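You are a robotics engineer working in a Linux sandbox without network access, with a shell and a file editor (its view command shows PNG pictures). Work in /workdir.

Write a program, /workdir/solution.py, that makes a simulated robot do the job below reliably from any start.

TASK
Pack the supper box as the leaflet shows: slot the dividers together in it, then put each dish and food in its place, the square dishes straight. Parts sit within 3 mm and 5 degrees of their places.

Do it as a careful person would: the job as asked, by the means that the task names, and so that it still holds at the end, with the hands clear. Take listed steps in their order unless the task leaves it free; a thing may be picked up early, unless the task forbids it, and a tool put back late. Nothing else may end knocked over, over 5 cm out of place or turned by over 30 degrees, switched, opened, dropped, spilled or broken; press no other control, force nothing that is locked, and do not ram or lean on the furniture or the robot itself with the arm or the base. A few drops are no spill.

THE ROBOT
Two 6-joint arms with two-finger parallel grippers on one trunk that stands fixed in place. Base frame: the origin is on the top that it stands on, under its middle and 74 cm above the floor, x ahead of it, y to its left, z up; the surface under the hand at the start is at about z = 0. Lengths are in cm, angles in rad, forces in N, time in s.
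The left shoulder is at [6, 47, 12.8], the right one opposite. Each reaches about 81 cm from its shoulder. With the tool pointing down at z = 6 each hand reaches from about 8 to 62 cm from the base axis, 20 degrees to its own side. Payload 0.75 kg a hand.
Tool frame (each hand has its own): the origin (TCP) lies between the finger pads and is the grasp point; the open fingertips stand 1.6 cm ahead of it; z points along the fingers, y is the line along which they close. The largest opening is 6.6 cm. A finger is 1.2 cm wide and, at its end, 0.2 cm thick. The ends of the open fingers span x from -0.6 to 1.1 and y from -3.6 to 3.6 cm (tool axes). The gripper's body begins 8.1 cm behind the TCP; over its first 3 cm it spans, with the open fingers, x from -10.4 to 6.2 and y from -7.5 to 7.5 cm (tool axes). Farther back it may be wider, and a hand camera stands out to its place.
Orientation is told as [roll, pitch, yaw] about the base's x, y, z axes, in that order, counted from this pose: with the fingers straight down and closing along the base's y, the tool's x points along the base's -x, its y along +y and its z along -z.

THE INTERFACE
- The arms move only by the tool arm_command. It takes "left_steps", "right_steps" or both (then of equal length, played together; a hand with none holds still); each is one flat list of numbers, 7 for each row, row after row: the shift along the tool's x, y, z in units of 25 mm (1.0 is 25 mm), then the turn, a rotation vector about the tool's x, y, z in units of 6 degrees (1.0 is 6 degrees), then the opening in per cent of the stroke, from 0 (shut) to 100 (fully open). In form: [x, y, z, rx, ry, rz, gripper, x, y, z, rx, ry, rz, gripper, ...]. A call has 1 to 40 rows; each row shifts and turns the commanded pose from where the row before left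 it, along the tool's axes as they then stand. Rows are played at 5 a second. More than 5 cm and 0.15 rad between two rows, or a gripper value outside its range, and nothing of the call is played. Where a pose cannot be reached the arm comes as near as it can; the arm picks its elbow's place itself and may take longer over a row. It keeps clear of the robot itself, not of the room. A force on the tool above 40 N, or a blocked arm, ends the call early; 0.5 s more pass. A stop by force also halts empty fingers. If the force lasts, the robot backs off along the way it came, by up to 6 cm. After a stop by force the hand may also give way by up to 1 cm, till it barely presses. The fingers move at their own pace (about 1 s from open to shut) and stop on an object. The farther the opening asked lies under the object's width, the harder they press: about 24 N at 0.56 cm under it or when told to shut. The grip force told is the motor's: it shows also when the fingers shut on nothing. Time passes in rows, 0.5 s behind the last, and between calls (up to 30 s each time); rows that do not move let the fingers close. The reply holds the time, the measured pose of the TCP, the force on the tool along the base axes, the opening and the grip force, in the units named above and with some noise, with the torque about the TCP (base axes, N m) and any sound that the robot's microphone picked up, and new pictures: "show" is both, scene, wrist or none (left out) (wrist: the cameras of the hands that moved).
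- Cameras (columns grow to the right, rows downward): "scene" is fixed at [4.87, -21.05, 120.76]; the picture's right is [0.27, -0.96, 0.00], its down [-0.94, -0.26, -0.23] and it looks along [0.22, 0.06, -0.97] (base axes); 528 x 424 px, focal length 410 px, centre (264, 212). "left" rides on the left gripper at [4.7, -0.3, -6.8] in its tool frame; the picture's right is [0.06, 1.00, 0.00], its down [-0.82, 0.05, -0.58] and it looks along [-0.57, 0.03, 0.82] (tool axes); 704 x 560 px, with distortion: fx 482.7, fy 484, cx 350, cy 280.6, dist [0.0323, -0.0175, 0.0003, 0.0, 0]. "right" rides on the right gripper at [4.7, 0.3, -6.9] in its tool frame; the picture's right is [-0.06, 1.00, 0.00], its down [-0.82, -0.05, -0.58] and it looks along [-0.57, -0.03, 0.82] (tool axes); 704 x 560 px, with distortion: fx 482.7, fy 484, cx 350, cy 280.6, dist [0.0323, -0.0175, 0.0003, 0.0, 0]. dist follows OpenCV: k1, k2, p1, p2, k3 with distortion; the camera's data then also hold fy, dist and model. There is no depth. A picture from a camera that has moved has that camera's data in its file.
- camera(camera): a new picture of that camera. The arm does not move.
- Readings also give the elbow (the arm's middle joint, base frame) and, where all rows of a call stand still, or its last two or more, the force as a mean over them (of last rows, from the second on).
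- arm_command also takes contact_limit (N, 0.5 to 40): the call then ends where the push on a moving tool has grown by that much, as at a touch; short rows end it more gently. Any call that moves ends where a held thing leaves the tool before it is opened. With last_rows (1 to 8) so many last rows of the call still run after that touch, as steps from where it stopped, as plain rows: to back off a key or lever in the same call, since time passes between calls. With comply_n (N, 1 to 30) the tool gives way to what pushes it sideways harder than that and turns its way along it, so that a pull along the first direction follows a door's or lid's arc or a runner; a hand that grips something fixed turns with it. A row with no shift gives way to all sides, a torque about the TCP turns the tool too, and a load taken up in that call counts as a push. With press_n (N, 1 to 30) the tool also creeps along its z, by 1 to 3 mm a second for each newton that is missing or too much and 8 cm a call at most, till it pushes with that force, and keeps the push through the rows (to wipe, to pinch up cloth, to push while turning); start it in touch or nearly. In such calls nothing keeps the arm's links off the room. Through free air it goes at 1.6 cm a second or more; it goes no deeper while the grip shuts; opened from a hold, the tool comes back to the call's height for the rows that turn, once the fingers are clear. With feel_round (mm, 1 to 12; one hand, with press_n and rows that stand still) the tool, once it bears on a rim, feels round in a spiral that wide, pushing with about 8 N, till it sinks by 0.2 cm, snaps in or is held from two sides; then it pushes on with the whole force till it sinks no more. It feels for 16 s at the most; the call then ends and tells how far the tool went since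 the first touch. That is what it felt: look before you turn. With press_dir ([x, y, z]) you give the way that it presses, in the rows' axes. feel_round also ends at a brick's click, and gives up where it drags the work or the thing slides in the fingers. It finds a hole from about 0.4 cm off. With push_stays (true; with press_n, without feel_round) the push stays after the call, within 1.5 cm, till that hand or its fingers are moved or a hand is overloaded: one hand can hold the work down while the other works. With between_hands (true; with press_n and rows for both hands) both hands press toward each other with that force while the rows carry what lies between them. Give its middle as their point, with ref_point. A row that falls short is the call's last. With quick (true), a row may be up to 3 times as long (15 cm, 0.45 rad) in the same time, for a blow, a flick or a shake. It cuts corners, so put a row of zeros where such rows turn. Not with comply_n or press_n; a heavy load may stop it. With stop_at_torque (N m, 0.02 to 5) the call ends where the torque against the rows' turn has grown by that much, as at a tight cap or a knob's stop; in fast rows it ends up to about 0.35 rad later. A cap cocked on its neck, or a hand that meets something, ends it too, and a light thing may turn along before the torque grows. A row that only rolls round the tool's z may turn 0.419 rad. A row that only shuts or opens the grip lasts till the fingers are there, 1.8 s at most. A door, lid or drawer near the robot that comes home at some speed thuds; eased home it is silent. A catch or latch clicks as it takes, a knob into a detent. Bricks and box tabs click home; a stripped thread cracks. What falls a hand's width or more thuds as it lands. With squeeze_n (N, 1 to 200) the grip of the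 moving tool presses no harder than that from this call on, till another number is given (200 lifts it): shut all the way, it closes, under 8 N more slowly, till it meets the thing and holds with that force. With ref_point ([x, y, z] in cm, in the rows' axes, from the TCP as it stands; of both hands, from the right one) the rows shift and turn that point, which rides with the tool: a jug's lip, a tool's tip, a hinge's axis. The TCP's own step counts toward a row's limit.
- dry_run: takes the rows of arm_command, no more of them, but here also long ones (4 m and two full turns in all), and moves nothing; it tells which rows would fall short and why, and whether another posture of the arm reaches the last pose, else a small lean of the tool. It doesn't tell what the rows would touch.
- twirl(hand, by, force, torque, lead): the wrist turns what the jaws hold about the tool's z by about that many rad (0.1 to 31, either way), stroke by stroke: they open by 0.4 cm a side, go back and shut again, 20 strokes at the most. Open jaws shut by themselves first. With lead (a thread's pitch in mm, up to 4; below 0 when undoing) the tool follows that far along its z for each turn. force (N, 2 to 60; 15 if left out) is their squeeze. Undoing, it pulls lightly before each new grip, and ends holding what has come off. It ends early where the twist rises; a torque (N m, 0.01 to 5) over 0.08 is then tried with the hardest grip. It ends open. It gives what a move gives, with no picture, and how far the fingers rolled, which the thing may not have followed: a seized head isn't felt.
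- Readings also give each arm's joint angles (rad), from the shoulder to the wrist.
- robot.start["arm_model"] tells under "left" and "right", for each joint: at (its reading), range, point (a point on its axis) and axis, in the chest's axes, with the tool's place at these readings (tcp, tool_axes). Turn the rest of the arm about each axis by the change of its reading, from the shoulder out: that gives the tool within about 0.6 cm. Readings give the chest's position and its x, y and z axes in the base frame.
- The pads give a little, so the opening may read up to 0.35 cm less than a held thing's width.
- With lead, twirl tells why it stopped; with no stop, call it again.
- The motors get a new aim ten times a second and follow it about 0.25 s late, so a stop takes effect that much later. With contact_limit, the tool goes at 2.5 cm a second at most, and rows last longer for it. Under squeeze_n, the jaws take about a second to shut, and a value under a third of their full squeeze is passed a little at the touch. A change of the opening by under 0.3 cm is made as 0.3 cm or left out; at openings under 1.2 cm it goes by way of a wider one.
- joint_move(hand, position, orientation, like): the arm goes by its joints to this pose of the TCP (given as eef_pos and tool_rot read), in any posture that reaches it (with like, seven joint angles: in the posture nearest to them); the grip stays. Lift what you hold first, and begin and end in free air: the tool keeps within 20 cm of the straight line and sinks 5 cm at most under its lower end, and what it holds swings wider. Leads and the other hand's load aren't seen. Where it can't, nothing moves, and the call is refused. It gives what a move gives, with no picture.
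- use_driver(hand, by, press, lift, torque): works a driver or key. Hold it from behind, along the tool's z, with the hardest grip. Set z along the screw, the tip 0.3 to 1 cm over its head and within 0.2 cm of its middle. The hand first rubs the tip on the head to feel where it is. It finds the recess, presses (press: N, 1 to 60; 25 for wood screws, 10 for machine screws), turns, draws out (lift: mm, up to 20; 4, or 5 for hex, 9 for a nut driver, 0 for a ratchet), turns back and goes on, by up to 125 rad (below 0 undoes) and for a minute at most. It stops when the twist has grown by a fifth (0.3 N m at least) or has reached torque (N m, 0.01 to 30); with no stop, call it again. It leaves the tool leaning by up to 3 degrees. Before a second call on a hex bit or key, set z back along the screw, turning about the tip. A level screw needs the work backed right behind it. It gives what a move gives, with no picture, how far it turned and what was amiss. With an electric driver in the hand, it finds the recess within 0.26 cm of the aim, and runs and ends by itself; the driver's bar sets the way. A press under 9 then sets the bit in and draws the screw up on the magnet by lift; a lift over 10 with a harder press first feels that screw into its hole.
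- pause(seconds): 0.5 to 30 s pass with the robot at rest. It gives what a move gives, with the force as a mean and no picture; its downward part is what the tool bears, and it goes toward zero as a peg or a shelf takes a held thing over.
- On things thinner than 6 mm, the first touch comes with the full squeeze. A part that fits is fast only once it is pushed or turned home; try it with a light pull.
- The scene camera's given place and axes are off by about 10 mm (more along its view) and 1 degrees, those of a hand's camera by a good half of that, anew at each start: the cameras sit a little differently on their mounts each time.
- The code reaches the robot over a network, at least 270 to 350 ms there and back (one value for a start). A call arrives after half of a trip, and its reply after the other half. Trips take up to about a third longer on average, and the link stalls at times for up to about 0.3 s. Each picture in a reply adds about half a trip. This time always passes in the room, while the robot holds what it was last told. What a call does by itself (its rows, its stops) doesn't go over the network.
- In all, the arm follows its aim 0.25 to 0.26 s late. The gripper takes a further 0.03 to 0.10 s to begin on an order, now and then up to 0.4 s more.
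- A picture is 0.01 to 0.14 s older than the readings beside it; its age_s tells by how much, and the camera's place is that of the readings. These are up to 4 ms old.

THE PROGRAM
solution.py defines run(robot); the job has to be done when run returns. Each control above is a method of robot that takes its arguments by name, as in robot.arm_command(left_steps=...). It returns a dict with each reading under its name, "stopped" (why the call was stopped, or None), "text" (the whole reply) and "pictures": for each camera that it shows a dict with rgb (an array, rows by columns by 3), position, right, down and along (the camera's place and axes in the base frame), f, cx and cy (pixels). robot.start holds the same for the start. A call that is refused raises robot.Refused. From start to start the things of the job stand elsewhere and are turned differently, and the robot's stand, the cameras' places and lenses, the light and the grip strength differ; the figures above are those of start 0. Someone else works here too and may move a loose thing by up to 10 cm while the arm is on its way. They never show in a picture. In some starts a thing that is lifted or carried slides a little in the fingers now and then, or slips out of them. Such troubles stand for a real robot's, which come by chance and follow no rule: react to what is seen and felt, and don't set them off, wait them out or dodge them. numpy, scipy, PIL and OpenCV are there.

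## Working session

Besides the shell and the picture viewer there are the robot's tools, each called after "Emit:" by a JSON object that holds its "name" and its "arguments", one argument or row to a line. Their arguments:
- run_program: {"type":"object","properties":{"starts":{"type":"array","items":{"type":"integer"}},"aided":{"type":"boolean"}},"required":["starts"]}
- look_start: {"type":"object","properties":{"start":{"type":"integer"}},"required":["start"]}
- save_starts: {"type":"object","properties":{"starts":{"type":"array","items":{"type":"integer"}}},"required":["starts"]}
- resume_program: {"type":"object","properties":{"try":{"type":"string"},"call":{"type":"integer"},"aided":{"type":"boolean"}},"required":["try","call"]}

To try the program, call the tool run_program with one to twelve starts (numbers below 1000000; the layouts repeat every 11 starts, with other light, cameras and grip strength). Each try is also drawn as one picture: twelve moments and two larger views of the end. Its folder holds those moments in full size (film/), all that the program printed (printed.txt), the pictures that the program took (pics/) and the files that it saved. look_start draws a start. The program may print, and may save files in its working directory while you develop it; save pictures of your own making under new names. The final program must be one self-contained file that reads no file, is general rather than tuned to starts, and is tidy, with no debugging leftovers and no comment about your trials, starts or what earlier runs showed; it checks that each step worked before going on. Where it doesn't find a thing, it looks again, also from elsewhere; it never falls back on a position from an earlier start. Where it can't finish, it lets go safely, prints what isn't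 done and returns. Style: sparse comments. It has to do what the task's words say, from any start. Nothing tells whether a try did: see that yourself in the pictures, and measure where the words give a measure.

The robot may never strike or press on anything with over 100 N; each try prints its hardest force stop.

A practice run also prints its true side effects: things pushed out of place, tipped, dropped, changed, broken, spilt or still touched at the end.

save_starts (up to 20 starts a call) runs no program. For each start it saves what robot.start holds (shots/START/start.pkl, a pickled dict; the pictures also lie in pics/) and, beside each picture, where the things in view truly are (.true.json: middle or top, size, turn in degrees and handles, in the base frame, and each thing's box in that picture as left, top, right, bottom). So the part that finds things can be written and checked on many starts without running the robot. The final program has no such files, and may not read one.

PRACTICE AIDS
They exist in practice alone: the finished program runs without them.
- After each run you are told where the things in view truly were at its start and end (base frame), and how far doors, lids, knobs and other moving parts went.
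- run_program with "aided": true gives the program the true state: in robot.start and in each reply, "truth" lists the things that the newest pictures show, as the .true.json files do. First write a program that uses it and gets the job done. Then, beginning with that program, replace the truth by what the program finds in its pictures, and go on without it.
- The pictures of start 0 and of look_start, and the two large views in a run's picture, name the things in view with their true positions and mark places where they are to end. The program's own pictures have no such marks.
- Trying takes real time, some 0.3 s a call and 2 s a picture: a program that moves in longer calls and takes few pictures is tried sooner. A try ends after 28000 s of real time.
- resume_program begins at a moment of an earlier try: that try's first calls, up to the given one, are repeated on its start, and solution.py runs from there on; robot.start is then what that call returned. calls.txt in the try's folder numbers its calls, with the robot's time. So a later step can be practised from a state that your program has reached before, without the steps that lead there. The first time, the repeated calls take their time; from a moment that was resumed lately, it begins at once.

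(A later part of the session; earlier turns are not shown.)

```bash
cd /workdir; cat src/30_view.py src/40_box.py
```

```text
# ---------------------------------------------------------------- pictures

BRIGHTER, LESS_RED = np.full(3, 1 / 3), np.array([-1.0, 1, 0])
MAP_CELL = 0.5
MAP = np.dstack(np.meshgrid(np.arange(-8, 78, MAP_CELL), np.arange(-78, 62, MAP_CELL), [0]))


@functools.lru_cache(60)
def tint(view, colour):
    """How well each pixel fits a range of hue, saturation and value, from 0 to 1."""
    smooth = cv2.GaussianBlur(view.rgb * np.float32(view.arm.gain), (0, 0), 1.2)
    hue, saturation, value = cv2.split(cv2.cvtColor(smooth, cv2.COLOR_RGB2HSV))
    fit = 1
    for channel, (low, high), soft in zip(((hue + 60) % 360 - 60, saturation, value), colour, (3, 0.08, 0.2)):
        fit = fit * np.clip(0.5 + np.minimum(channel - low, high - channel) / soft, 0, 1)
    return fit


def project(lens, points):
    return points[..., :2] / np.maximum(points[..., 2:], 0.3) * lens.diagonal()[:2] + lens[:2, 2]


def sample(image, pixels):
    if not pixels.size:
        return np.zeros(pixels.shape[:2] + image.shape[2:])
    pixels = pixels.astype(np.float32)
    return cv2.remap(image, pixels[..., 0], pixels[..., 1], cv2.INTER_LINEAR, borderMode=cv2.BORDER_REPLICATE)


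def fill(mask, pixels, value=1):
    cv2.fillConvexPoly(mask, cv2.convexHull(np.clip(np.round(pixels), -9999, 9999).astype(np.int32)), value)


def draw_fingers(mask, lens, tool, opening):
    """Marks the fingers of a gripper whose tool frame is given in the camera's frame."""
    for side, depths in itertools.product((1, -1), ((0, 5.2), (5.2, 7.2))):
        fill(mask, project(lens, moved(tool, finger_points(opening, [side], depths))))


def finger_mask(arm, opening, margin):
    mask = np.zeros(arm.size[::-1], np.uint8)
    draw_fingers(mask, arm.lens, inverse(arm.mount), opening)
    mask[[0, -1]] = mask[:, [0, -1]] = 1
    return cv2.dilate(mask, np.ones((2 * margin + 1,) * 2, np.uint8))


def marked(mask, pixels):
    column, row = np.moveaxis(np.clip(pixels, 0, np.array(mask.shape[::-1]) - 1).astype(int), -1, 0)
    return mask[row, column] > 0


def view_weight(rays):
    """Higher for rays to a camera that is near and overhead."""
    return 40 * np.maximum(rays[..., 2], 0) / (rays ** 2).sum(-1) * np.minimum(40 / length(rays), 1)


def peak(values):
    """Where each row is highest, between its samples, and how high."""
    rows, best = np.arange(len(values)), values[:, 1:-1].argmax(1) + 1
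    before, top, after = (values[rows, best + k] for k in (-1, 0, 1))
    return best + np.clip((before - after) / np.minimum(2 * (before - 2 * top + after), -1e-9), -0.5, 0.5), top


def strokes(segments, spacing):
    """Points and directions along segments (start, end, colour weights of the edge)."""
    points, tangents, weights = [], [], []
    for start, end, weight in segments:
        run = np.subtract(end, start)
        count = int(length(run) / spacing) + 1
        points.append(start + (np.arange(count)[:, None] + 0.5) / count * run)
        tangents.append(np.tile(unit(run), (count, 1)))
        weights.append(np.tile(weight, (count, 1)))
    return np.vstack(points), np.vstack(tangents), np.vstack(weights)


@dataclass
class Matches:
    """Points of a model and the edges found for them in a picture."""
    lens: np.ndarray
    points: np.ndarray
    pixels: np.ndarray
    normals: np.ndarray
    sought: int

    def misses(self, pose):
        return ((project(self.lens, moved(pose, self.points)) - self.pixels) * self.normals).sum(1)


class View:
    """An undistorted picture of a hand camera."""

    def __init__(self, arm, rgb):
        self.arm, self.joints, self.opening, self.lens = arm, arm.joints, arm.opening, arm.lens
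        self.rgb = cv2.remap(rgb, *arm.undistortion, cv2.INTER_CUBIC, borderMode=cv2.BORDER_REPLICATE)
        self.correction = np.eye(4)
        self.hide()

    @property
    def camera(self):
        return self.correction @ self.arm.tool(self.joints) @ self.arm.mount

    def hide(self, other=None):
        """Masks the camera's own fingers and, if the other arm is given, both arms."""
        self.hidden = finger_mask(self.arm, self.opening, 6)
        if other:
            back, mask = inverse(self.camera), np.zeros_like(self.hidden)
            draw_fingers(mask, self.lens, back @ other.tool(), other.opening)
            centres, radii = (np.concatenate([theirs, own[-12:]])
                              for theirs, own in zip(other.balls(), self.arm.balls(self.joints)))
            for centre, radius in zip(moved(back, centres), radii):
                if radius and centre[2] > radius:
                    fill(mask, project(self.lens, centre + corners([1.7 * radius] * 3)))
            self.hidden |= cv2.dilate(mask, np.ones((9, 9), np.uint8))

    def pixels(self, points):
        return project(self.lens, moved(inverse(self.camera), points))

    def sees(self, points):
        return ~marked(self.hidden, self.pixels(points)) & (moved(inverse(self.camera), points)[..., 2] > 3)

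    def weight(self, points):
        return view_weight(self.camera[:3, 3] - points)

    def from_above(self, image, height):
        """The image laid on a level plane, and where that plane is seen."""
        points = MAP + [0, 0, height]
        seen = self.sees(points)
        return sample(np.float32(image), self.pixels(points)) * seen, seen

    def match(self, pose, points, tangents, reach, strength, masked=True):
        """Seeks edges across the outline of a model whose pose is given in the camera's frame.

        strength rates the places on lines that run outward across it; an edge rates over 1."""
        pixels = project(self.lens, moved(pose, points))
        along = unit(project(self.lens, moved(pose, points + 0.01 * tangents)) - pixels)
        normals = along[:, ::-1] * [1, -1]
        lines = pixels[:, None] + np.arange(-reach - 1.5, reach + 1.6, 0.5)[:, None] * normals[:, None]
        colours = np.mean([sample(self.rgb, lines + k * along[:, None]) for k in (-1.5, -0.5, 0.5, 1.5)], 0)
        rating = strength(lines, colours)
        sought = (moved(pose, points)[:, 2] > 2) & (pixels > 5).all(1) & (pixels < np.subtract(self.arm.size, 6)).all(1)
        if masked:
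            rating[marked(self.hidden, lines[:, 2:-2])] = 0
            sought &= ~marked(self.hidden, pixels)
        place, top = peak(rating)
        good = sought & (top > 1)
        found = pixels + (place[:, None] / 2 - reach - 0.5) * normals
        return Matches(self.lens, points[good], found[good], normals[good], sought.sum())

    def match_segments(self, pose, segments, spacing, reach, blocks=(), masked=True):
        """Matches straight edges (start, end, the colour weights that rise across it)."""
        outline = strokes(segments, spacing)
        points, tangents, weights = (part[~blocked(blocks, inverse(pose)[None, :3, 3], outline[0])] for part in outline)

        def strength(_, colours):
            signal = ((102 * (colours / 255) ** 2.2 if reach <= 6 else colours / 8) * weights[:, None]).sum(2)
            return signal[:, 4:] - signal[:, :-4]

        return self.match(pose, points, tangents, reach, strength, masked)


def refine(pose, spread, reaches, eyes, seek, play=0.0):
    """Fits a pose to edges. eyes are (view, camera pose), spread the prior's widths for shift and turn.

    Each camera may be off by play. Returns the pose, the share of the sought points that lie
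    on an edge, and the matches."""
    spread = np.maximum(np.r_[spread, np.tile([play, play, 2 * play], len(eyes) * (play > 0))], 1e-5)
    backs, values = [inverse(camera) for _, camera in eyes], np.zeros(len(spread))
    centre, attitude = shift(*pose[:3, 3]), shift(*-pose[:3, 3]) @ pose

    def seen(v):
        trial = centre @ motion(v[:6]) @ attitude
        return [shift(*v[6 + 3 * k:9 + 3 * k]) @ back @ trial for k, back in enumerate(backs)]

    def misses(v):
        return np.concatenate([m.misses(at) for m, at in zip(matches, seen(v))])

    for reach in reaches:
        matches = [seek(view, at, reach) for (view, _), at in zip(eyes, seen(values))]
        values = robust_fit(misses, values, spread, max(reach / 4, 0.8), 4)
    share = (np.abs(misses(values)) < 1.4).sum() / max(sum(m.sought for m in matches), 20)
    return centre @ motion(values[:6]) @ attitude, share, matches


def rectangles(chart, size, rim, steps, count):
    """The level poses at which a rectangle is most filled, and its surround least, in a chart."""
    radius = int((length(np.array(size)) / 2 + rim) / MAP_CELL)
    points = np.dstack(np.meshgrid(*[np.arange(-radius, radius + 1) * MAP_CELL] * 2))
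    scores = []
    for yaw in np.arange(steps) * np.pi / steps:
        beyond = (np.abs(points @ turn(Z, yaw)[:2, :2]) - np.array(size) / 2).max(2)
        inside, around = beyond < 0, (beyond > rim / 3) & (beyond < rim)
        kernel = np.float32(inside / inside.sum() - around / around.sum())
        scores.append(cv2.filter2D(np.float32(chart), -1, kernel, borderType=cv2.BORDER_CONSTANT))
    best, poses = np.max(scores, 0), []
    for _ in range(count):
        row, column = np.unravel_index(best.argmax(), best.shape)
        poses.append(flat(*MAP[row, column, :2], np.argmax([score[row, column] for score in scores]) * np.pi / steps))
        best[(np.abs(moved(inverse(poses[-1]), MAP)[..., :2]) < np.array(size) / 2 + rim).all(2)] = -9
    return poses

# ---------------------------------------------------------------- box and calibration

BOX_INSIDE, BOX_HEIGHT, BOX_FLOOR = (27.0, 18.0), 4.4, 0.6
BOX_RIM = grid(np.linspace(-13.5, 13.5, 7), (-9, 9), [BOX_HEIGHT])
BOX_RIM = np.vstack([BOX_RIM, grid((-13.5, 13.5), np.linspace(-4.5, 4.5, 3), [BOX_HEIGHT])])
BOX_WALLS = [wall for way in (1, -1) for wall in (block(13.8 * way, 0, 2.2, 0.3, 9.6, 2.2),
                                                   block(0, 9.3 * way, 2.2, 14.1, 0.3, 2.2))]
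TABLE_COLOUR = np.array([1, 0.733, 0.48])
ERROR_SPREAD = np.r_[np.array([1, 1, 1, 3, 3, 3]) * DEG, [0.5] * 3, [0.5 * DEG] * 3, [0.6] * 3, [0.8 * DEG] * 3]


def match_box(view, pose, reach, blocks=(), divided=False):
    """The red-to-black edges of the rim and the dividers and, close up, the rim against the table."""
    eye, segments = inverse(pose)[:3, 3], []
    for side in range(4):
        spin = turn(Z, side * np.pi / 2)
        far, wide = (13.51, 9.0) if side % 2 == 0 else (9.0, 13.51)
        out = spin[:3, 0] @ eye
        lines = [(far + 0.03, 4.38, LESS_RED) if out > far else (far, 4.29, LESS_RED)]
        if reach < 10 and out < far + 0.5:
            lines.append((far + 0.585, 4.38, BRIGHTER))
        if divided:
            lines += [(x - 0.3, 4.2, LESS_RED) for x in ((0,) if side % 2 else (-4.6, 4.6)) if out > x]
        segments += [(*moved(spin, np.array([[x, wide - 0.5, z], [x, 0.5 - wide, z]])), tone) for x, z, tone in lines]
    return view.match_segments(pose, segments, 0.6 if length(eye) > 22 else 0.3, reach, blocks)


def spot_box(views):
    chart = max((view.from_above(view.rgb[..., 0] > 2.0 * view.rgb[..., 1] + 10, BOX_HEIGHT)[0] for view in views),
                key=np.sum)
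    return rectangles(chart, BOX_INSIDE, 3, 60, 1)[0] if chart.sum() > 500 else None


def match_fingers(view, pose, reach):
    segments = []
    for side in (1, -1):
        chain = (np.array([[-2.13, 0.45, -4.55], [-0.51, 0, 0], [0.5, 0, 0], [0.5, 0.168, 0], [1.0, 1.3, -2.55]])
                 + [0, view.opening / 2, 0]) * [1, side, 1]
        for start, end in (chain[0:2], chain[1:3], chain[3:5]):
            start, end = start + 0.12 * unit(end - start), end + 0.12 * unit(start - end)
            segments.append((start, end, BRIGHTER) if side > 0 else (end, start, BRIGHTER))
    return view.match_segments(pose, segments, 0.1, reach, masked=False)


def measure_fingers(views):
    """Matches the outline of the open fingers in the mean of pictures with various backgrounds."""
    arm = views[0].arm
    blend = View(arm, views[0].rgb)
    blend.rgb, blend.opening = np.mean([view.rgb for view in views], 0, np.float32), views[0].opening
    pose, share, matches = refine(np.eye(4), ERROR_SPREAD[12:] * [1, 1, 1, 2, 2, 2], (70, 45, 25, 12, 6, 3, 3),
                                  [(blend, arm.given_mount)], match_fingers)
    if share < 0.6:
        raise Trouble(f'the {arm.name} camera does not show its fingers')
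    arm.set_errors(np.r_[arm.errors[:12], offset(pose, np.eye(4))])
    return matches[0]


def adjust(arms, box, sightings, fingers):
    """Finds the arms' errors and the box's pose that explain all sightings (view, matches) of the rim."""
    spread = np.r_[np.tile(ERROR_SPREAD, len(arms)), 20, 20, 1]

    def misses(values):
        for arm, errors in zip(arms, values[:-3].reshape(-1, 18)):
            arm.set_errors(errors)
        pose = box @ flat(*values[-3:])
        return np.concatenate([matches.misses(inverse(view.camera) @ pose) for view, matches in sightings]
                              + [fingers[arm].misses(inverse(arm.mount)) for arm in arms])

    values = np.concatenate([arm.errors for arm in arms] + [np.zeros(3)])
    for tolerance in (30, 6, 1.5):
        values = robust_fit(misses, values, spread, tolerance, 3)
    misses(values)
    return box @ flat(*values[-3:])


def sight_box(view, box):
    """Matches the rim in one picture without trusting the camera's pose."""
    spread, eyes = [4, 4, 4, 0.1, 0.1, 0.1], [(view, view.camera)]
    for fresh in (False, True):
        start = spot_box([view]) if fresh else box
        if start is not None:
            start = start @ turn(Z, np.pi * (start[:2, 0] @ box[:2, 0] < 0))
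            _, share, matches = refine(start, spread, (45, 25, 12, 6, 3, 3), eyes, match_box)
            if share > 0.8 and len(matches[0].points) > 90:
                return view, matches[0]
    return None



def balance(views):
    """Sets a camera's colour gains so that the table has its usual colour."""
    points = grid(np.arange(5, 55, 2), np.arange(-55, 50, 2), [0])
    colours = 1.0 + np.vstack([sample(view.rgb, view.pixels(points[view.sees(points)])[None])[0]
                               for view in views if view.sees(points).any()])
    views[0].arm.gain = TABLE_COLOUR / (np.median(colours[:, 1]) * np.median(colours / colours[:, 1:2], 0))
```

```bash
cd /workdir; cat src/50_things.py src/60_motion.py
```

```text
# ---------------------------------------------------------------- things

ANY = (-999, 999)
BLUE, GREEN, YELLOW = ((205, 270), (0.2, 2), ANY), ((52, 160), (0.2, 2), ANY), ((37, 60), (0.5, 2), (0.6, 9))
WHITE, PINK, RED = (ANY, (-1, 0.24), (0.6, 9)), ((-40, 16), (0.09, 0.42), (0.7, 9)), ((-20, 4), (0.4, 2), ANY)
ORANGE, OCHRE = ((13, 24.5), (0.42, 2), (0.85, 9)), ((32.5, 41), (0.44, 0.75), (0.7, 9))
BROWN, CREAM, BLACK = ((12, 28), (0.25, 2), (0.25, 0.95)), ((34, 46), (0.2, 0.5), (0.85, 9)), (ANY, ANY, (-1, 0.48))
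UMBER, PAPER, WOOD = ((0, 50), ANY, (0, 0.75)), (ANY, (-1, 0.13), (0.7, 9)), ((24, 33), (0.25, 0.7), (0.55, 9))


def lathe(*profile):
    """A round body from its radii at some heights."""
    angles = np.arange(40) * np.pi / 20
    return np.vstack([np.c_[r * np.cos(angles), r * np.sin(angles), np.full(40, z)] for r, z in profile])


def square(*profile):
    return np.vstack([grid((-r, r), (-r, r), [z]) for r, z in profile])


def pillow(size, radius=0.0):
    ball = unit(grid(*[(0, 0.41, 1)] * 3)[1:]) * radius + np.array(size) / 2 - radius
    return np.unique(np.vstack([ball * signs for signs in corners((2, 2, 2))]), axis=0) + [0, 0, size[2] / 2]


class Kind:
    """A shape of convex, coloured parts, with its origin in the middle of its bounds.

    It looks the same after a turn by period degrees, and may lie in one of the falls (attitude, odds)."""

    def __init__(self, name, period, falls, parts, marks=(), walls=0, floors=(0, 1.2), screens=()):
        self.name, self.period, self.floors = name, period * DEG, floors
        self.rests = [(np.eye(4), 1), *falls]
        self.size = np.ptp(np.vstack([part for part, _ in parts]), axis=0)
        self.parts = [(part - [0, 0, self.size[2] / 2], colour) for part, colour in [*parts, *marks]]
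        self.solids, self.screens = len(parts), list(screens)
        self.points = np.vstack([part for part, _ in self.parts])
        self.radius = length(self.points).max()
        x, y, z = self.size / 2
        self.hull = grid(np.linspace(-x, x, int(x) + 2), (-y, y), (-z, z))
        self.blocks = [block(0, 0, 0, x, y, z) if period else block(0, 0, 0, x, z)]
        if walls:
            self.blocks = [(turn(Z, k * 2 * np.pi / walls) @ shift(x - 0.16), np.array([0.16, x * np.tan(np.pi / walls), z]))
                           for k in range(walls)]

    def foot(self, pose):
        return moved(pose, self.points)[:, 2].min()

    def resting(self, pose, floor):
        return shift(z=floor - self.foot(pose)) @ pose

    def outline(self, pose, count, blocks=(), marks=True):
        """Points, tangents and part numbers of the edges that a camera sees of the shape at this pose."""
        parts = [part for part, _ in self.parts[:None if marks else self.solids]]
        spacing = 2 * np.pi * min(self.radius, 7) / length(pose[:3, 3]) / count
        pieces, fronts = [], []
        for k in np.argsort([length(moved(pose, part).mean(0)) for part in parts]):
            pixels = np.float32(project(np.eye(3), moved(pose, parts[k])) * 500)
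            ring = parts[k][cv2.convexHull(pixels, returnPoints=False)[:, 0]]
            runs, rays = np.roll(ring, -1, 0) - ring, unit(moved(pose, ring))
            planes = np.cross(rays, np.roll(rays, -1, 0))
            ends = np.cumsum(length(planes))
            places = np.arange(spacing / 2, ends[-1], spacing)
            side = np.searchsorted(ends, places)
            points = ring[side] + runs[side] * (1 - (ends[side] - places) / length(planes)[side])[:, None]
            seen = ~blocked([*blocks, *carried(pose, self.screens)], np.zeros((1, 3)), moved(pose, points))
            for front in fronts:
                seen &= (unit(moved(pose, points)) @ front.T).min(1) < -0.005
            fronts.append(unit(planes))
            pieces.append((points[seen], unit(runs[side])[seen], np.full(seen.sum(), k)))
        return map(np.concatenate, zip(*pieces))

    def tints(self, view, pixels, parts):
        """How well the pixels, a row for each point, have the colour of that point's part."""
        fit = np.zeros(pixels.shape[:2], np.float32)
        for k in np.unique(parts):
            fit[parts == k] = sample(tint(view, self.parts[k][1]), pixels[parts == k])
        return fit

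    def match(self, view, pose, reach, blocks=()):
        points, tangents, parts = self.outline(pose, 40 + 12 * min(self.radius, 7), blocks)

        def strength(lines, colours):
            step, outward = colours[:, 4:] - colours[:, :-4], 2.5 * (lines[:, 2:3] - lines[:, :1])
            inside, outside = (self.tints(view, lines[:, 2:-2] + way * outward, parts) for way in (-1, 1))
            rise = np.sqrt(length(2 * step - step.mean(2, keepdims=True)) / 7)
            return rise * (1 + (inside - outside) * (0.8 if reach > 3 else 0.3))

        return view.match(pose, points, tangents, reach, strength)

    def sides(self, view, pose, steps, width, blocks, marks):
        """Colour fit just inside and just outside the outline for each shift, where it is seen, and the parts."""
        back = inverse(view.camera)
        points, tangents, parts = self.outline(back @ pose, 20 + 3 * min(self.radius, 7), carried(back, blocks), marks)
        points, tangents = moved(back @ pose, points), tangents @ (back @ pose)[:3, :3].T
        pixels = project(view.lens, points[:, None] + steps @ back[:3, :3].T)
        outward = (unit(np.cross(tangents, points))[:, :2] * width * view.lens[0, 0] / points[:, 2:])[:, None]
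        seen = ~marked(view.hidden, pixels) & (points[:, 2:] > 2)
        return self.tints(view, pixels - outward, parts), self.tints(view, pixels + outward, parts), seen, parts

    def contrast(self, views, pose, steps, width=0.3, blocks=()):
        """How well the right colours end at the outline, at the best shift of the pose, and that pose."""
        total, count = 0, 0
        for view in views:
            inside, outside, seen, _ = self.sides(view, pose, steps, width, blocks, False)
            total, count = total + ((inside - outside) * seen).sum(0), count + np.maximum(seen.sum(0), 0.7 * len(seen))
        scores = total / np.maximum(count, 1)
        return scores.max(), shift(*steps[scores.argmax()]) @ pose

    def colouring(self, views, pose, blocks=()):
        """How well the parts show their colours."""
        samples = [self.sides(view, pose, np.zeros((1, 3)), 0.13, blocks, True) for view in views]
        inside, _, seen, parts = map(np.concatenate, zip(*samples))
        inside, parts = inside[seen], parts[seen[:, 0]]
        return np.mean([min(1, 2 * inside[parts == k].mean()) for k in np.unique(parts)] or [0])

    def fit(self, views, pose, spread, reaches, blocks=(), play=0.04, cameras=None):
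        """Returns the fitted pose and the share of the outline that lies on edges."""
        eyes = dict(zip(views, cameras or [view.camera for view in views]))

        def seek(view, seen_pose, reach):
            return self.match(view, seen_pose, reach, carried(inverse(eyes[view]), blocks))

        return refine(pose, spread, reaches, list(eyes.items()), seek, play)[:2]

    def confirm(self, views, pose, blocks):
        """Fits the shape at rest close to a pose; returns a score up to 1 and the pose."""
        tip = 0.6 / self.radius ** 2
        pose, share = self.fit(views, pose, [1, 1, 0.06, tip, tip, 0.3], (9, 5, 3, 3), blocks)
        if 0.3 < share < 0.8 and len(views) > 1:
            loose = [1, 1, 0.6] + [0.8 / self.radius] * 3
            leaning, better = self.fit(views, pose, loose, (9, 9, 5, 3, 3), blocks)
            pose, share = (leaning, better - 0.12) if better - 0.12 > share else (pose, share)
        contrast, _ = self.contrast(views, pose, np.zeros((1, 3)), blocks=blocks)
        return share * self.colouring(views, pose, blocks) * min(1, 0.4 + 1.5 * contrast), pose

    def align(self, views, near, attitude, floor, blocks):
        """The best contrast and pose at rest in an attitude, about a level pose."""
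        stages = [(np.arange(0, max(self.period if abs(attitude[2, 2]) > 0.5 else 2 * np.pi, 0.02) - 0.01, 15 * DEG), 2, 2)]
        if self.radius > 6:
            stages = [(np.array([-3, 0, 3]) * DEG, 7, 5), (np.arange(-2, 3) * DEG, 2, 1)]
        for yaws, along, across in stages:
            steps = grid(np.linspace(-along, along, 17), np.arange(-across, across + 0.1, 0.25), [0]) @ near[:3, :3].T
            poses = [self.resting(near @ turn(Z, yaw) @ attitude, floor) for yaw in yaws]
            contrast, pose = max((self.contrast(views, pose, steps, blocks=blocks) for pose in poses), key=first)
            near = flat(*pose[:2, 3], heading(pose))
        return contrast, pose

    def seek(self, views, near, blocks=(), floors=None):
        """The best score and pose of the shape at rest about a level pose."""
        best = 0, None
        for (attitude, odds), floor in itertools.product(self.rests, floors or self.floors):
            contrast, pose = self.align(views, near, attitude, floor, blocks) if best[0] < odds else (0, None)
            if contrast > 0.1:
                score, pose = self.confirm(views, pose, blocks)
                best = max(best, (odds * score, pose), key=first)
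        return best

    def spot(self, views, blocks, count, within=True):
        """Scores and poses at the likeliest places in a part of the map, the best first."""
        height, found = self.size[2] * 0.6 + min(self.floors), []
        for colour, part in {colour: part for part, colour in self.parts[self.solids - 1::-1]}.items():
            charts, seen = map(np.array, zip(*[view.from_above(tint(view, colour), height) for view in views]))
            weights = np.array([view.weight(MAP) for view in views]) * seen
            chart = (charts * weights).sum(0) / (weights.sum(0) + 0.1) * within
            chart[distance_to(blocks, MAP[..., None, :] + [0, 0, 1.5]) < 0] = 0
            extent = np.ptp(part, axis=0)[:2]
            size = np.maximum(0.8 * extent, extent - 1.2) + 0.4
            for near in rectangles(chart, size, 1.8, 1 if self.radius < 6 else 45, count):
                chosen = best_views(views, moved(near, corners(self.size * [0.7, 0.7, 0])) + [0, 0, height], blocks)
                for yaw in (0, np.pi)[:1 + (self.period > 4)] if chosen else ():
                    found.append(self.seek(chosen, near @ turn(Z, yaw), blocks))
        return sorted([pair for pair in found if pair[0]], key=first, reverse=True)


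def best_views(views, points, blocks, count=3):
    worth = [view.weight(points).mean() * (view.sees(points) & ~blocked(blocks, view.camera[None, :3, 3], points)).mean() ** 3
             for view in views]
    return [views[k] for k in np.argsort(worth)[::-1][:count] if worth[k] > 0.15 * max(worth)]


def dish(name, colour, rim):
    return Kind(name, 90, [(ON_SIDE, 0.6), (UPSIDE_DOWN, 0.65)], [(square((2.45, 0), (2.84, 1.78)), colour)],
                [(square((2.81, 1.79)), rim), (square((2.58, 1.8)), colour)], walls=4)


ON_SIDE, ON_END, UPSIDE_DOWN = turn(X, np.pi / 2), turn(Y, np.pi / 2), turn(X, np.pi)
WHITE_DISH, GREEN_DISH = dish('white dish', WHITE, BLUE), dish('green dish', GREEN, UMBER)
BOWL = Kind('blue bowl', 0, [(ON_SIDE, 0.7), (UPSIDE_DOWN, 0.8)],
            [(lathe((1.98, 0), (2.41, 0.44), (2.79, 2.45), (2.74, 2.5)), BLUE)], walls=8)
RADISH = Kind('radish', 0, [(ON_SIDE, 0.95)], [(lathe((1.52, 0), (1.75, 0.26), (1.75, 2.84), (1.52, 3.1)), OCHRE)])
SALMON = Kind('salmon', 180, [(ON_SIDE, 0.85), (ON_END, 0.85)], [(pillow((4.02, 2.63, 2.3), 0.45), ORANGE)])
OMELETTE = Kind('omelette', 180, [(ON_SIDE, 0.85), (ON_END, 0.85)], [(pillow((3.8, 2.8, 2.42), 0.53), YELLOW)])
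RICE = Kind('rice cake', 0, [(ON_SIDE, 0.8), (UPSIDE_DOWN, 0.7)],
            [(lathe((2.53, 0), (2.69, 0.34), (2.69, 2.63), (2.54, 2.89)), WHITE),
             (lathe((0.28, 2.85), (0.66, 3.03), (0.81, 3.31), (0.66, 3.59), (0.28, 3.78)), RED)])
POT = Kind('soy pot', 0, [(ON_SIDE, 0.95)],
           [(lathe((1.51, 0), (1.87, 0.38), (1.87, 3.18), (1.7, 3.68)), BROWN),
            (lathe((1.78, 3.68), (1.78, 4.1)), CREAM), (lathe((0.27, 4.1), (0.5, 4.92)), BROWN)])
SWEET = Kind('bean sweet', 0, [(UPSIDE_DOWN, 0.8)],
             [(lathe((1.8, 0), (2.39, 0.45), (2.43, 1.1), (2.27, 1.9), (1.66, 2.6), (0.8, 2.98), (0.1, 3.1)), PINK)])
LONG_DIVIDER = Kind('long divider', 180, [(ON_SIDE, 0.9)], [(pillow((26.8, 0.6, 3.6)), BLACK)], floors=(0, 0.6))
SHORT_DIVIDER = Kind('short divider', 180, [(ON_SIDE, 0.9)], [(pillow((17.8, 0.6, 3.6)), BLACK)], floors=(0, 0.6))

RACK_SLOTS = ((LONG_DIVIDER, 4.45), (SHORT_DIVIDER, 0), (SHORT_DIVIDER, -4.45))
RACK = block(0, 0, -1.6, 7.5, 6.1, 0.8)
FULL_RACK = Kind('rack', 360, [], [(pillow(kind.size) + [0, y, 0], BLACK) for kind, y in RACK_SLOTS],
                 floors=(0.6,), screens=[RACK])
BOARD = Kind('board', 180, [], [(pillow((25, 17, 1.2), 0.2), CREAM)], floors=(0,))
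LEAFLET = Kind('leaflet', 360, [], [(np.array([[x, y, z] for x in (-21, 21) for y, z in ((-9.6, 0), (4.3, 26.2))]), PAPER)])


def leaflet_blocks(views):
    """The leaflet on its stand as a slanted slab with a block behind it; none if it is not found."""
    steps = grid(np.arange(50, 78, 1.5), np.arange(-40, 30, 1.5), [0])
    _, pose = max((LEAFLET.contrast(views, LEAFLET.resting(turn(Z, yaw * DEG), 0.2), steps, 1.2)
                   for yaw in range(-115, -64, 5)), key=first)
    views = sorted(views, key=lambda view: -LEAFLET.contrast([view], pose, np.zeros((1, 3)), 1.2)[0])[:5]
    pose, share = LEAFLET.fit(views, pose, [2, 2, 0, 0, 0, 0.1], (25, 12, 6, 3), play=0.1)
    blocks = [(shift(y=-2.65) @ turn(X, 62 * DEG) @ shift(z=-2), np.array([21.2, 15, 2.1])),
              block(0, 4, -3, 21.2, 6, 10)]
    return carried(pose, blocks) if share > 0.5 else []

# ---------------------------------------------------------------- moving and looking

TRAVEL_HEIGHT = 7.0
POLE = [block(0, 0, 60, 2.5, 60), block(0, 0, 2, 5, 2.5)]
STANDS = [part for y in (47, -47) for part in (block(6, y, 8, 5.5, 8), block(6, y, 1, 9.7, 1.5))]
BACK_OF_TABLE = [block(66, 0, 14, 17, 90, 14)]
PANTRY_CORNERS = [block(74, 52, 5, 10, 20, 5), block(74, -62, 10, 10, 21, 10.5)]
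TABLE = grid(np.arange(2, 72, 4), np.arange(-70, 54, 4), [1.5])


class Cell:
    """The two arms and what stands in their way."""

    def __init__(self, robot):
        self.arms = [Arm(robot, 'left'), Arm(robot, 'right')]
        self.random = np.random.default_rng(0)
        self.furniture = BACK_OF_TABLE
        self.box = None

    def other(self, arm):
        return self.arms[arm is self.arms[0]]

    def nearer(self, point):
        return sorted(self.arms, key=lambda arm: length(arm.shoulder[:3, 3] - point))

    def leeway(self, centres, radii):
        return np.minimum(distance_to(self.furniture + POLE, centres, radii),
                          distance_to(STANDS, centres[..., :-6, :], radii[:-6]))

    def room(self, arm, joints, floor=TRAVEL_HEIGHT, mate=None):
        """How far the arm is, at these joints, from the floor level, the furniture and the other arm."""
        centres, radii = arm.balls(joints)
        room = self.leeway(centres, radii) - 1.4
        others, sizes = self.other(arm).balls(mate)
        squares = ((centres ** 2).sum(-1)[..., None] + (others ** 2).sum(-1)[..., None, :]
                   - 2 * centres @ np.swapaxes(others, -1, -2))
        room = np.minimum(room, (np.sqrt(np.abs(squares)) - radii[:, None] - sizes).min((-1, -2)) - 2)
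        return np.minimum(room, (centres[..., 2] - radii).min(-1) - floor)

    def route(self, arm, goal):
        """Joint positions that lead to goal through free air, or None."""
        def folded(joints, share):
            return joints + share * (PARKED - joints) * [0, 1, 1, 1, 1, 0]

        start = arm.joints
        needed = max(min(0, self.room(arm, np.array([start, goal])).min() - 0.2), -1.3)
        middle = (start + goal) / 2
        ways = [[]] + [[folded(middle, share)] for share in (0.15, 0.3, 0.6)]
        ways += [[folded(start, share), folded(goal, share)] for share in (0.2, 0.5, 1)]
        ways += [[middle + self.random.normal(0, 0.45, 6) * [1, 0.6, 0.6, 1, 1, 2]] for _ in range(60)]
        for way in ways:
            stops = [start, *way, goal]
            joints = np.vstack([np.linspace(a, b, int(np.abs(b - a).max() / 0.06) + 4)[1:]
                                for a, b in zip(stops, stops[1:])])
            if within_limits(joints[2:]).all() and self.room(arm, joints).min() > needed:
                return stops[1:]
        return None

    def travel(self, arm, goal):
        way = self.route(arm, goal)
        if way is None and self.park(self.other(arm)):
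            way = self.route(arm, goal)
        if way is None:
            raise Trouble(f'the {arm.name} arm has no free way')
        arm.follow(way, 2.5 if arm.held else 4.0)

    def park(self, arm):
        """Folds an empty arm away; tells whether it moved."""
        way = None if arm.held or np.abs(arm.joints - PARKED).max() < 0.1 else self.route(arm, PARKED)
        if way:
            arm.follow(way, 4.0)
        return bool(way)

    def viewpoints(self, arm, points, distance, elevation, blocks=(), count=1500, targets=None):
        """Random joint positions that aim the camera at the targets, with the points that each sees."""
        targets = points.mean(0)[None] if targets is None else targets
        azimuth, roll = self.random.uniform(-np.pi, np.pi, (2, count))
        cameras = turn(Z, azimuth) @ turn(Y, np.pi / 2 + self.random.uniform(*elevation, count) * DEG) @ turn(Z, roll)
        cameras[:, :3, 3] = (self.random.choice(targets, count)
                             - self.random.uniform(*distance, (count, 1)) * cameras[:, :3, 2])
        cameras = cameras @ turn(X, -self.random.uniform(0.02, 0.25, count))
        joints = arm.solve(cameras @ inverse(arm.mount))
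        joints, cameras = joints[within_limits(joints)], cameras[within_limits(joints)]
        seen = ~marked(finger_mask(arm, FULL_OPENING, 20), project(arm.lens, moved(inverse(cameras), points)))
        eyes = cameras[:, None, :3, 3]
        seen &= ~blocked([*blocks, *POLE], eyes, points[None])
        centres, radii = self.other(arm).balls()
        for centre, radius in zip(centres[radii > 0], radii[radii > 0]):
            part = np.clip(((centre - eyes) * (points - eyes)).sum(2) / ((points - eyes) ** 2).sum(2), 0, 1)
            seen &= length(eyes + part[..., None] * (points - eyes) - centre) > radius + 0.5
        return joints, cameras, seen

    def snap(self, arm):
        view = arm.picture()
        view.hide(self.other(arm))
        return view

    def visit(self, arm, joints, costs):
        """Takes a picture from the cheapest of the joint positions that can be reached."""
        order = np.argsort(costs)[:150]
        order = order[np.isfinite(costs[order])]
        for k in order[self.room(arm, joints[order]) > 0.5][:4] if len(order) else ():
            if self.route(arm, joints[k]):
                arm.jaws = FULL_OPENING
                self.travel(arm, joints[k])
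                return self.snap(arm)
        return None

    def look(self, arm, points, distance, elevation, blocks=(), unlike=None):
        """Takes a picture of the points, from another side than the view unlike; None if it cannot."""
        joints, cameras, seen = self.viewpoints(arm, points, distance, elevation, [*blocks, *self.furniture])
        rays = cameras[:, :3, 3] - points.mean(0)
        costs = 10 * (1 - seen.mean(1)) + 0.25 * length(joints - arm.joints) + 0.06 * length(rays)
        if unlike:
            costs += 4 * np.maximum(unit(rays) @ unit(unlike.camera[:3, 3] - points.mean(0)), 0.3)
        return self.visit(arm, joints, np.where(seen.mean(1) > 0.4, costs, np.inf))

    def survey(self, count, views=()):
        """Adds pictures from high up, count for each arm, of the parts of the table seen least."""
        views = list(views)
        for arm in self.arms:
            self.park(self.other(arm))
            side = TABLE[TABLE[:, 1] * np.sign(arm.shoulder[1, 3]) > -12]
            for _ in range(count):
                joints, cameras, seen = self.viewpoints(arm, side, (38, 56), (50, 90), count=3000, targets=side)
                lack = np.maximum(1 - sum(view.weight(side) * view.sees(side) for view in views), 0.05)
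                gain = np.minimum(view_weight(cameras[:, None, :3, 3] - side) * seen, lack).sum(1)
                views += filter(None, [self.visit(arm, joints, 2 * length(joints - arm.joints) - gain)])
        return views

    def calibration_poses(self, arm, count):
        """Views of the box that differ as much as can be, in a short order."""
        joints, _, seen = self.viewpoints(arm, moved(self.box, BOX_RIM), (24, 48), (38, 90), self.furniture, 5000)
        joints = joints[np.argsort(-seen.mean(1))[:max((seen.mean(1) > 0.7).sum(), 60)][:400]]
        joints = joints[self.room(arm, joints) > 3]
        if len(joints) < count:
            raise Trouble(f'the {arm.name} arm cannot look at the box')
        scaled = joints * [3, 1.5, 1.5, 1, 1, 0.6]
        chosen = [0]
        while len(chosen) < count:
            chosen.append(length(scaled[:, None] - scaled[chosen]).min(1).argmax())
        poses, rest = [arm.joints], list(joints[chosen])
        while rest:
            poses.append(rest.pop(length(np.array(rest) - poses[-1]).argmin()))
        return poses[1:]

    def calibrate(self):
        """Calibrates both arms on the box and returns the pictures taken."""
        views, sightings = self.survey(3), []
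        fingers = {arm: measure_fingers([view for view in views if view.arm is arm]) for arm in self.arms}
        self.box = spot_box(views)
        if self.box is None:
            raise Trouble('the box was not found')
        for arm in self.arms[::-1]:
            self.park(self.other(arm))
            for joints in self.calibration_poses(arm, 10):
                self.travel(arm, joints)
                views.append(self.snap(arm))
                sighting = sight_box(views[-1], self.box)
                if sighting:
                    sightings.append(sighting)
                    self.box = adjust([arm], self.box, [s for s in sightings if s[0].arm is arm], fingers)
            own = [view for view in views if view.arm is arm]
            fingers[arm] = measure_fingers(own)
            balance(own)
        self.box = adjust(self.arms, self.box, sightings, fingers)
        note('calibrated', self.box, len(sightings), max(np.median(np.abs(m.misses(inverse(v.camera) @ self.box))) for v, m in sightings))
        return views
```

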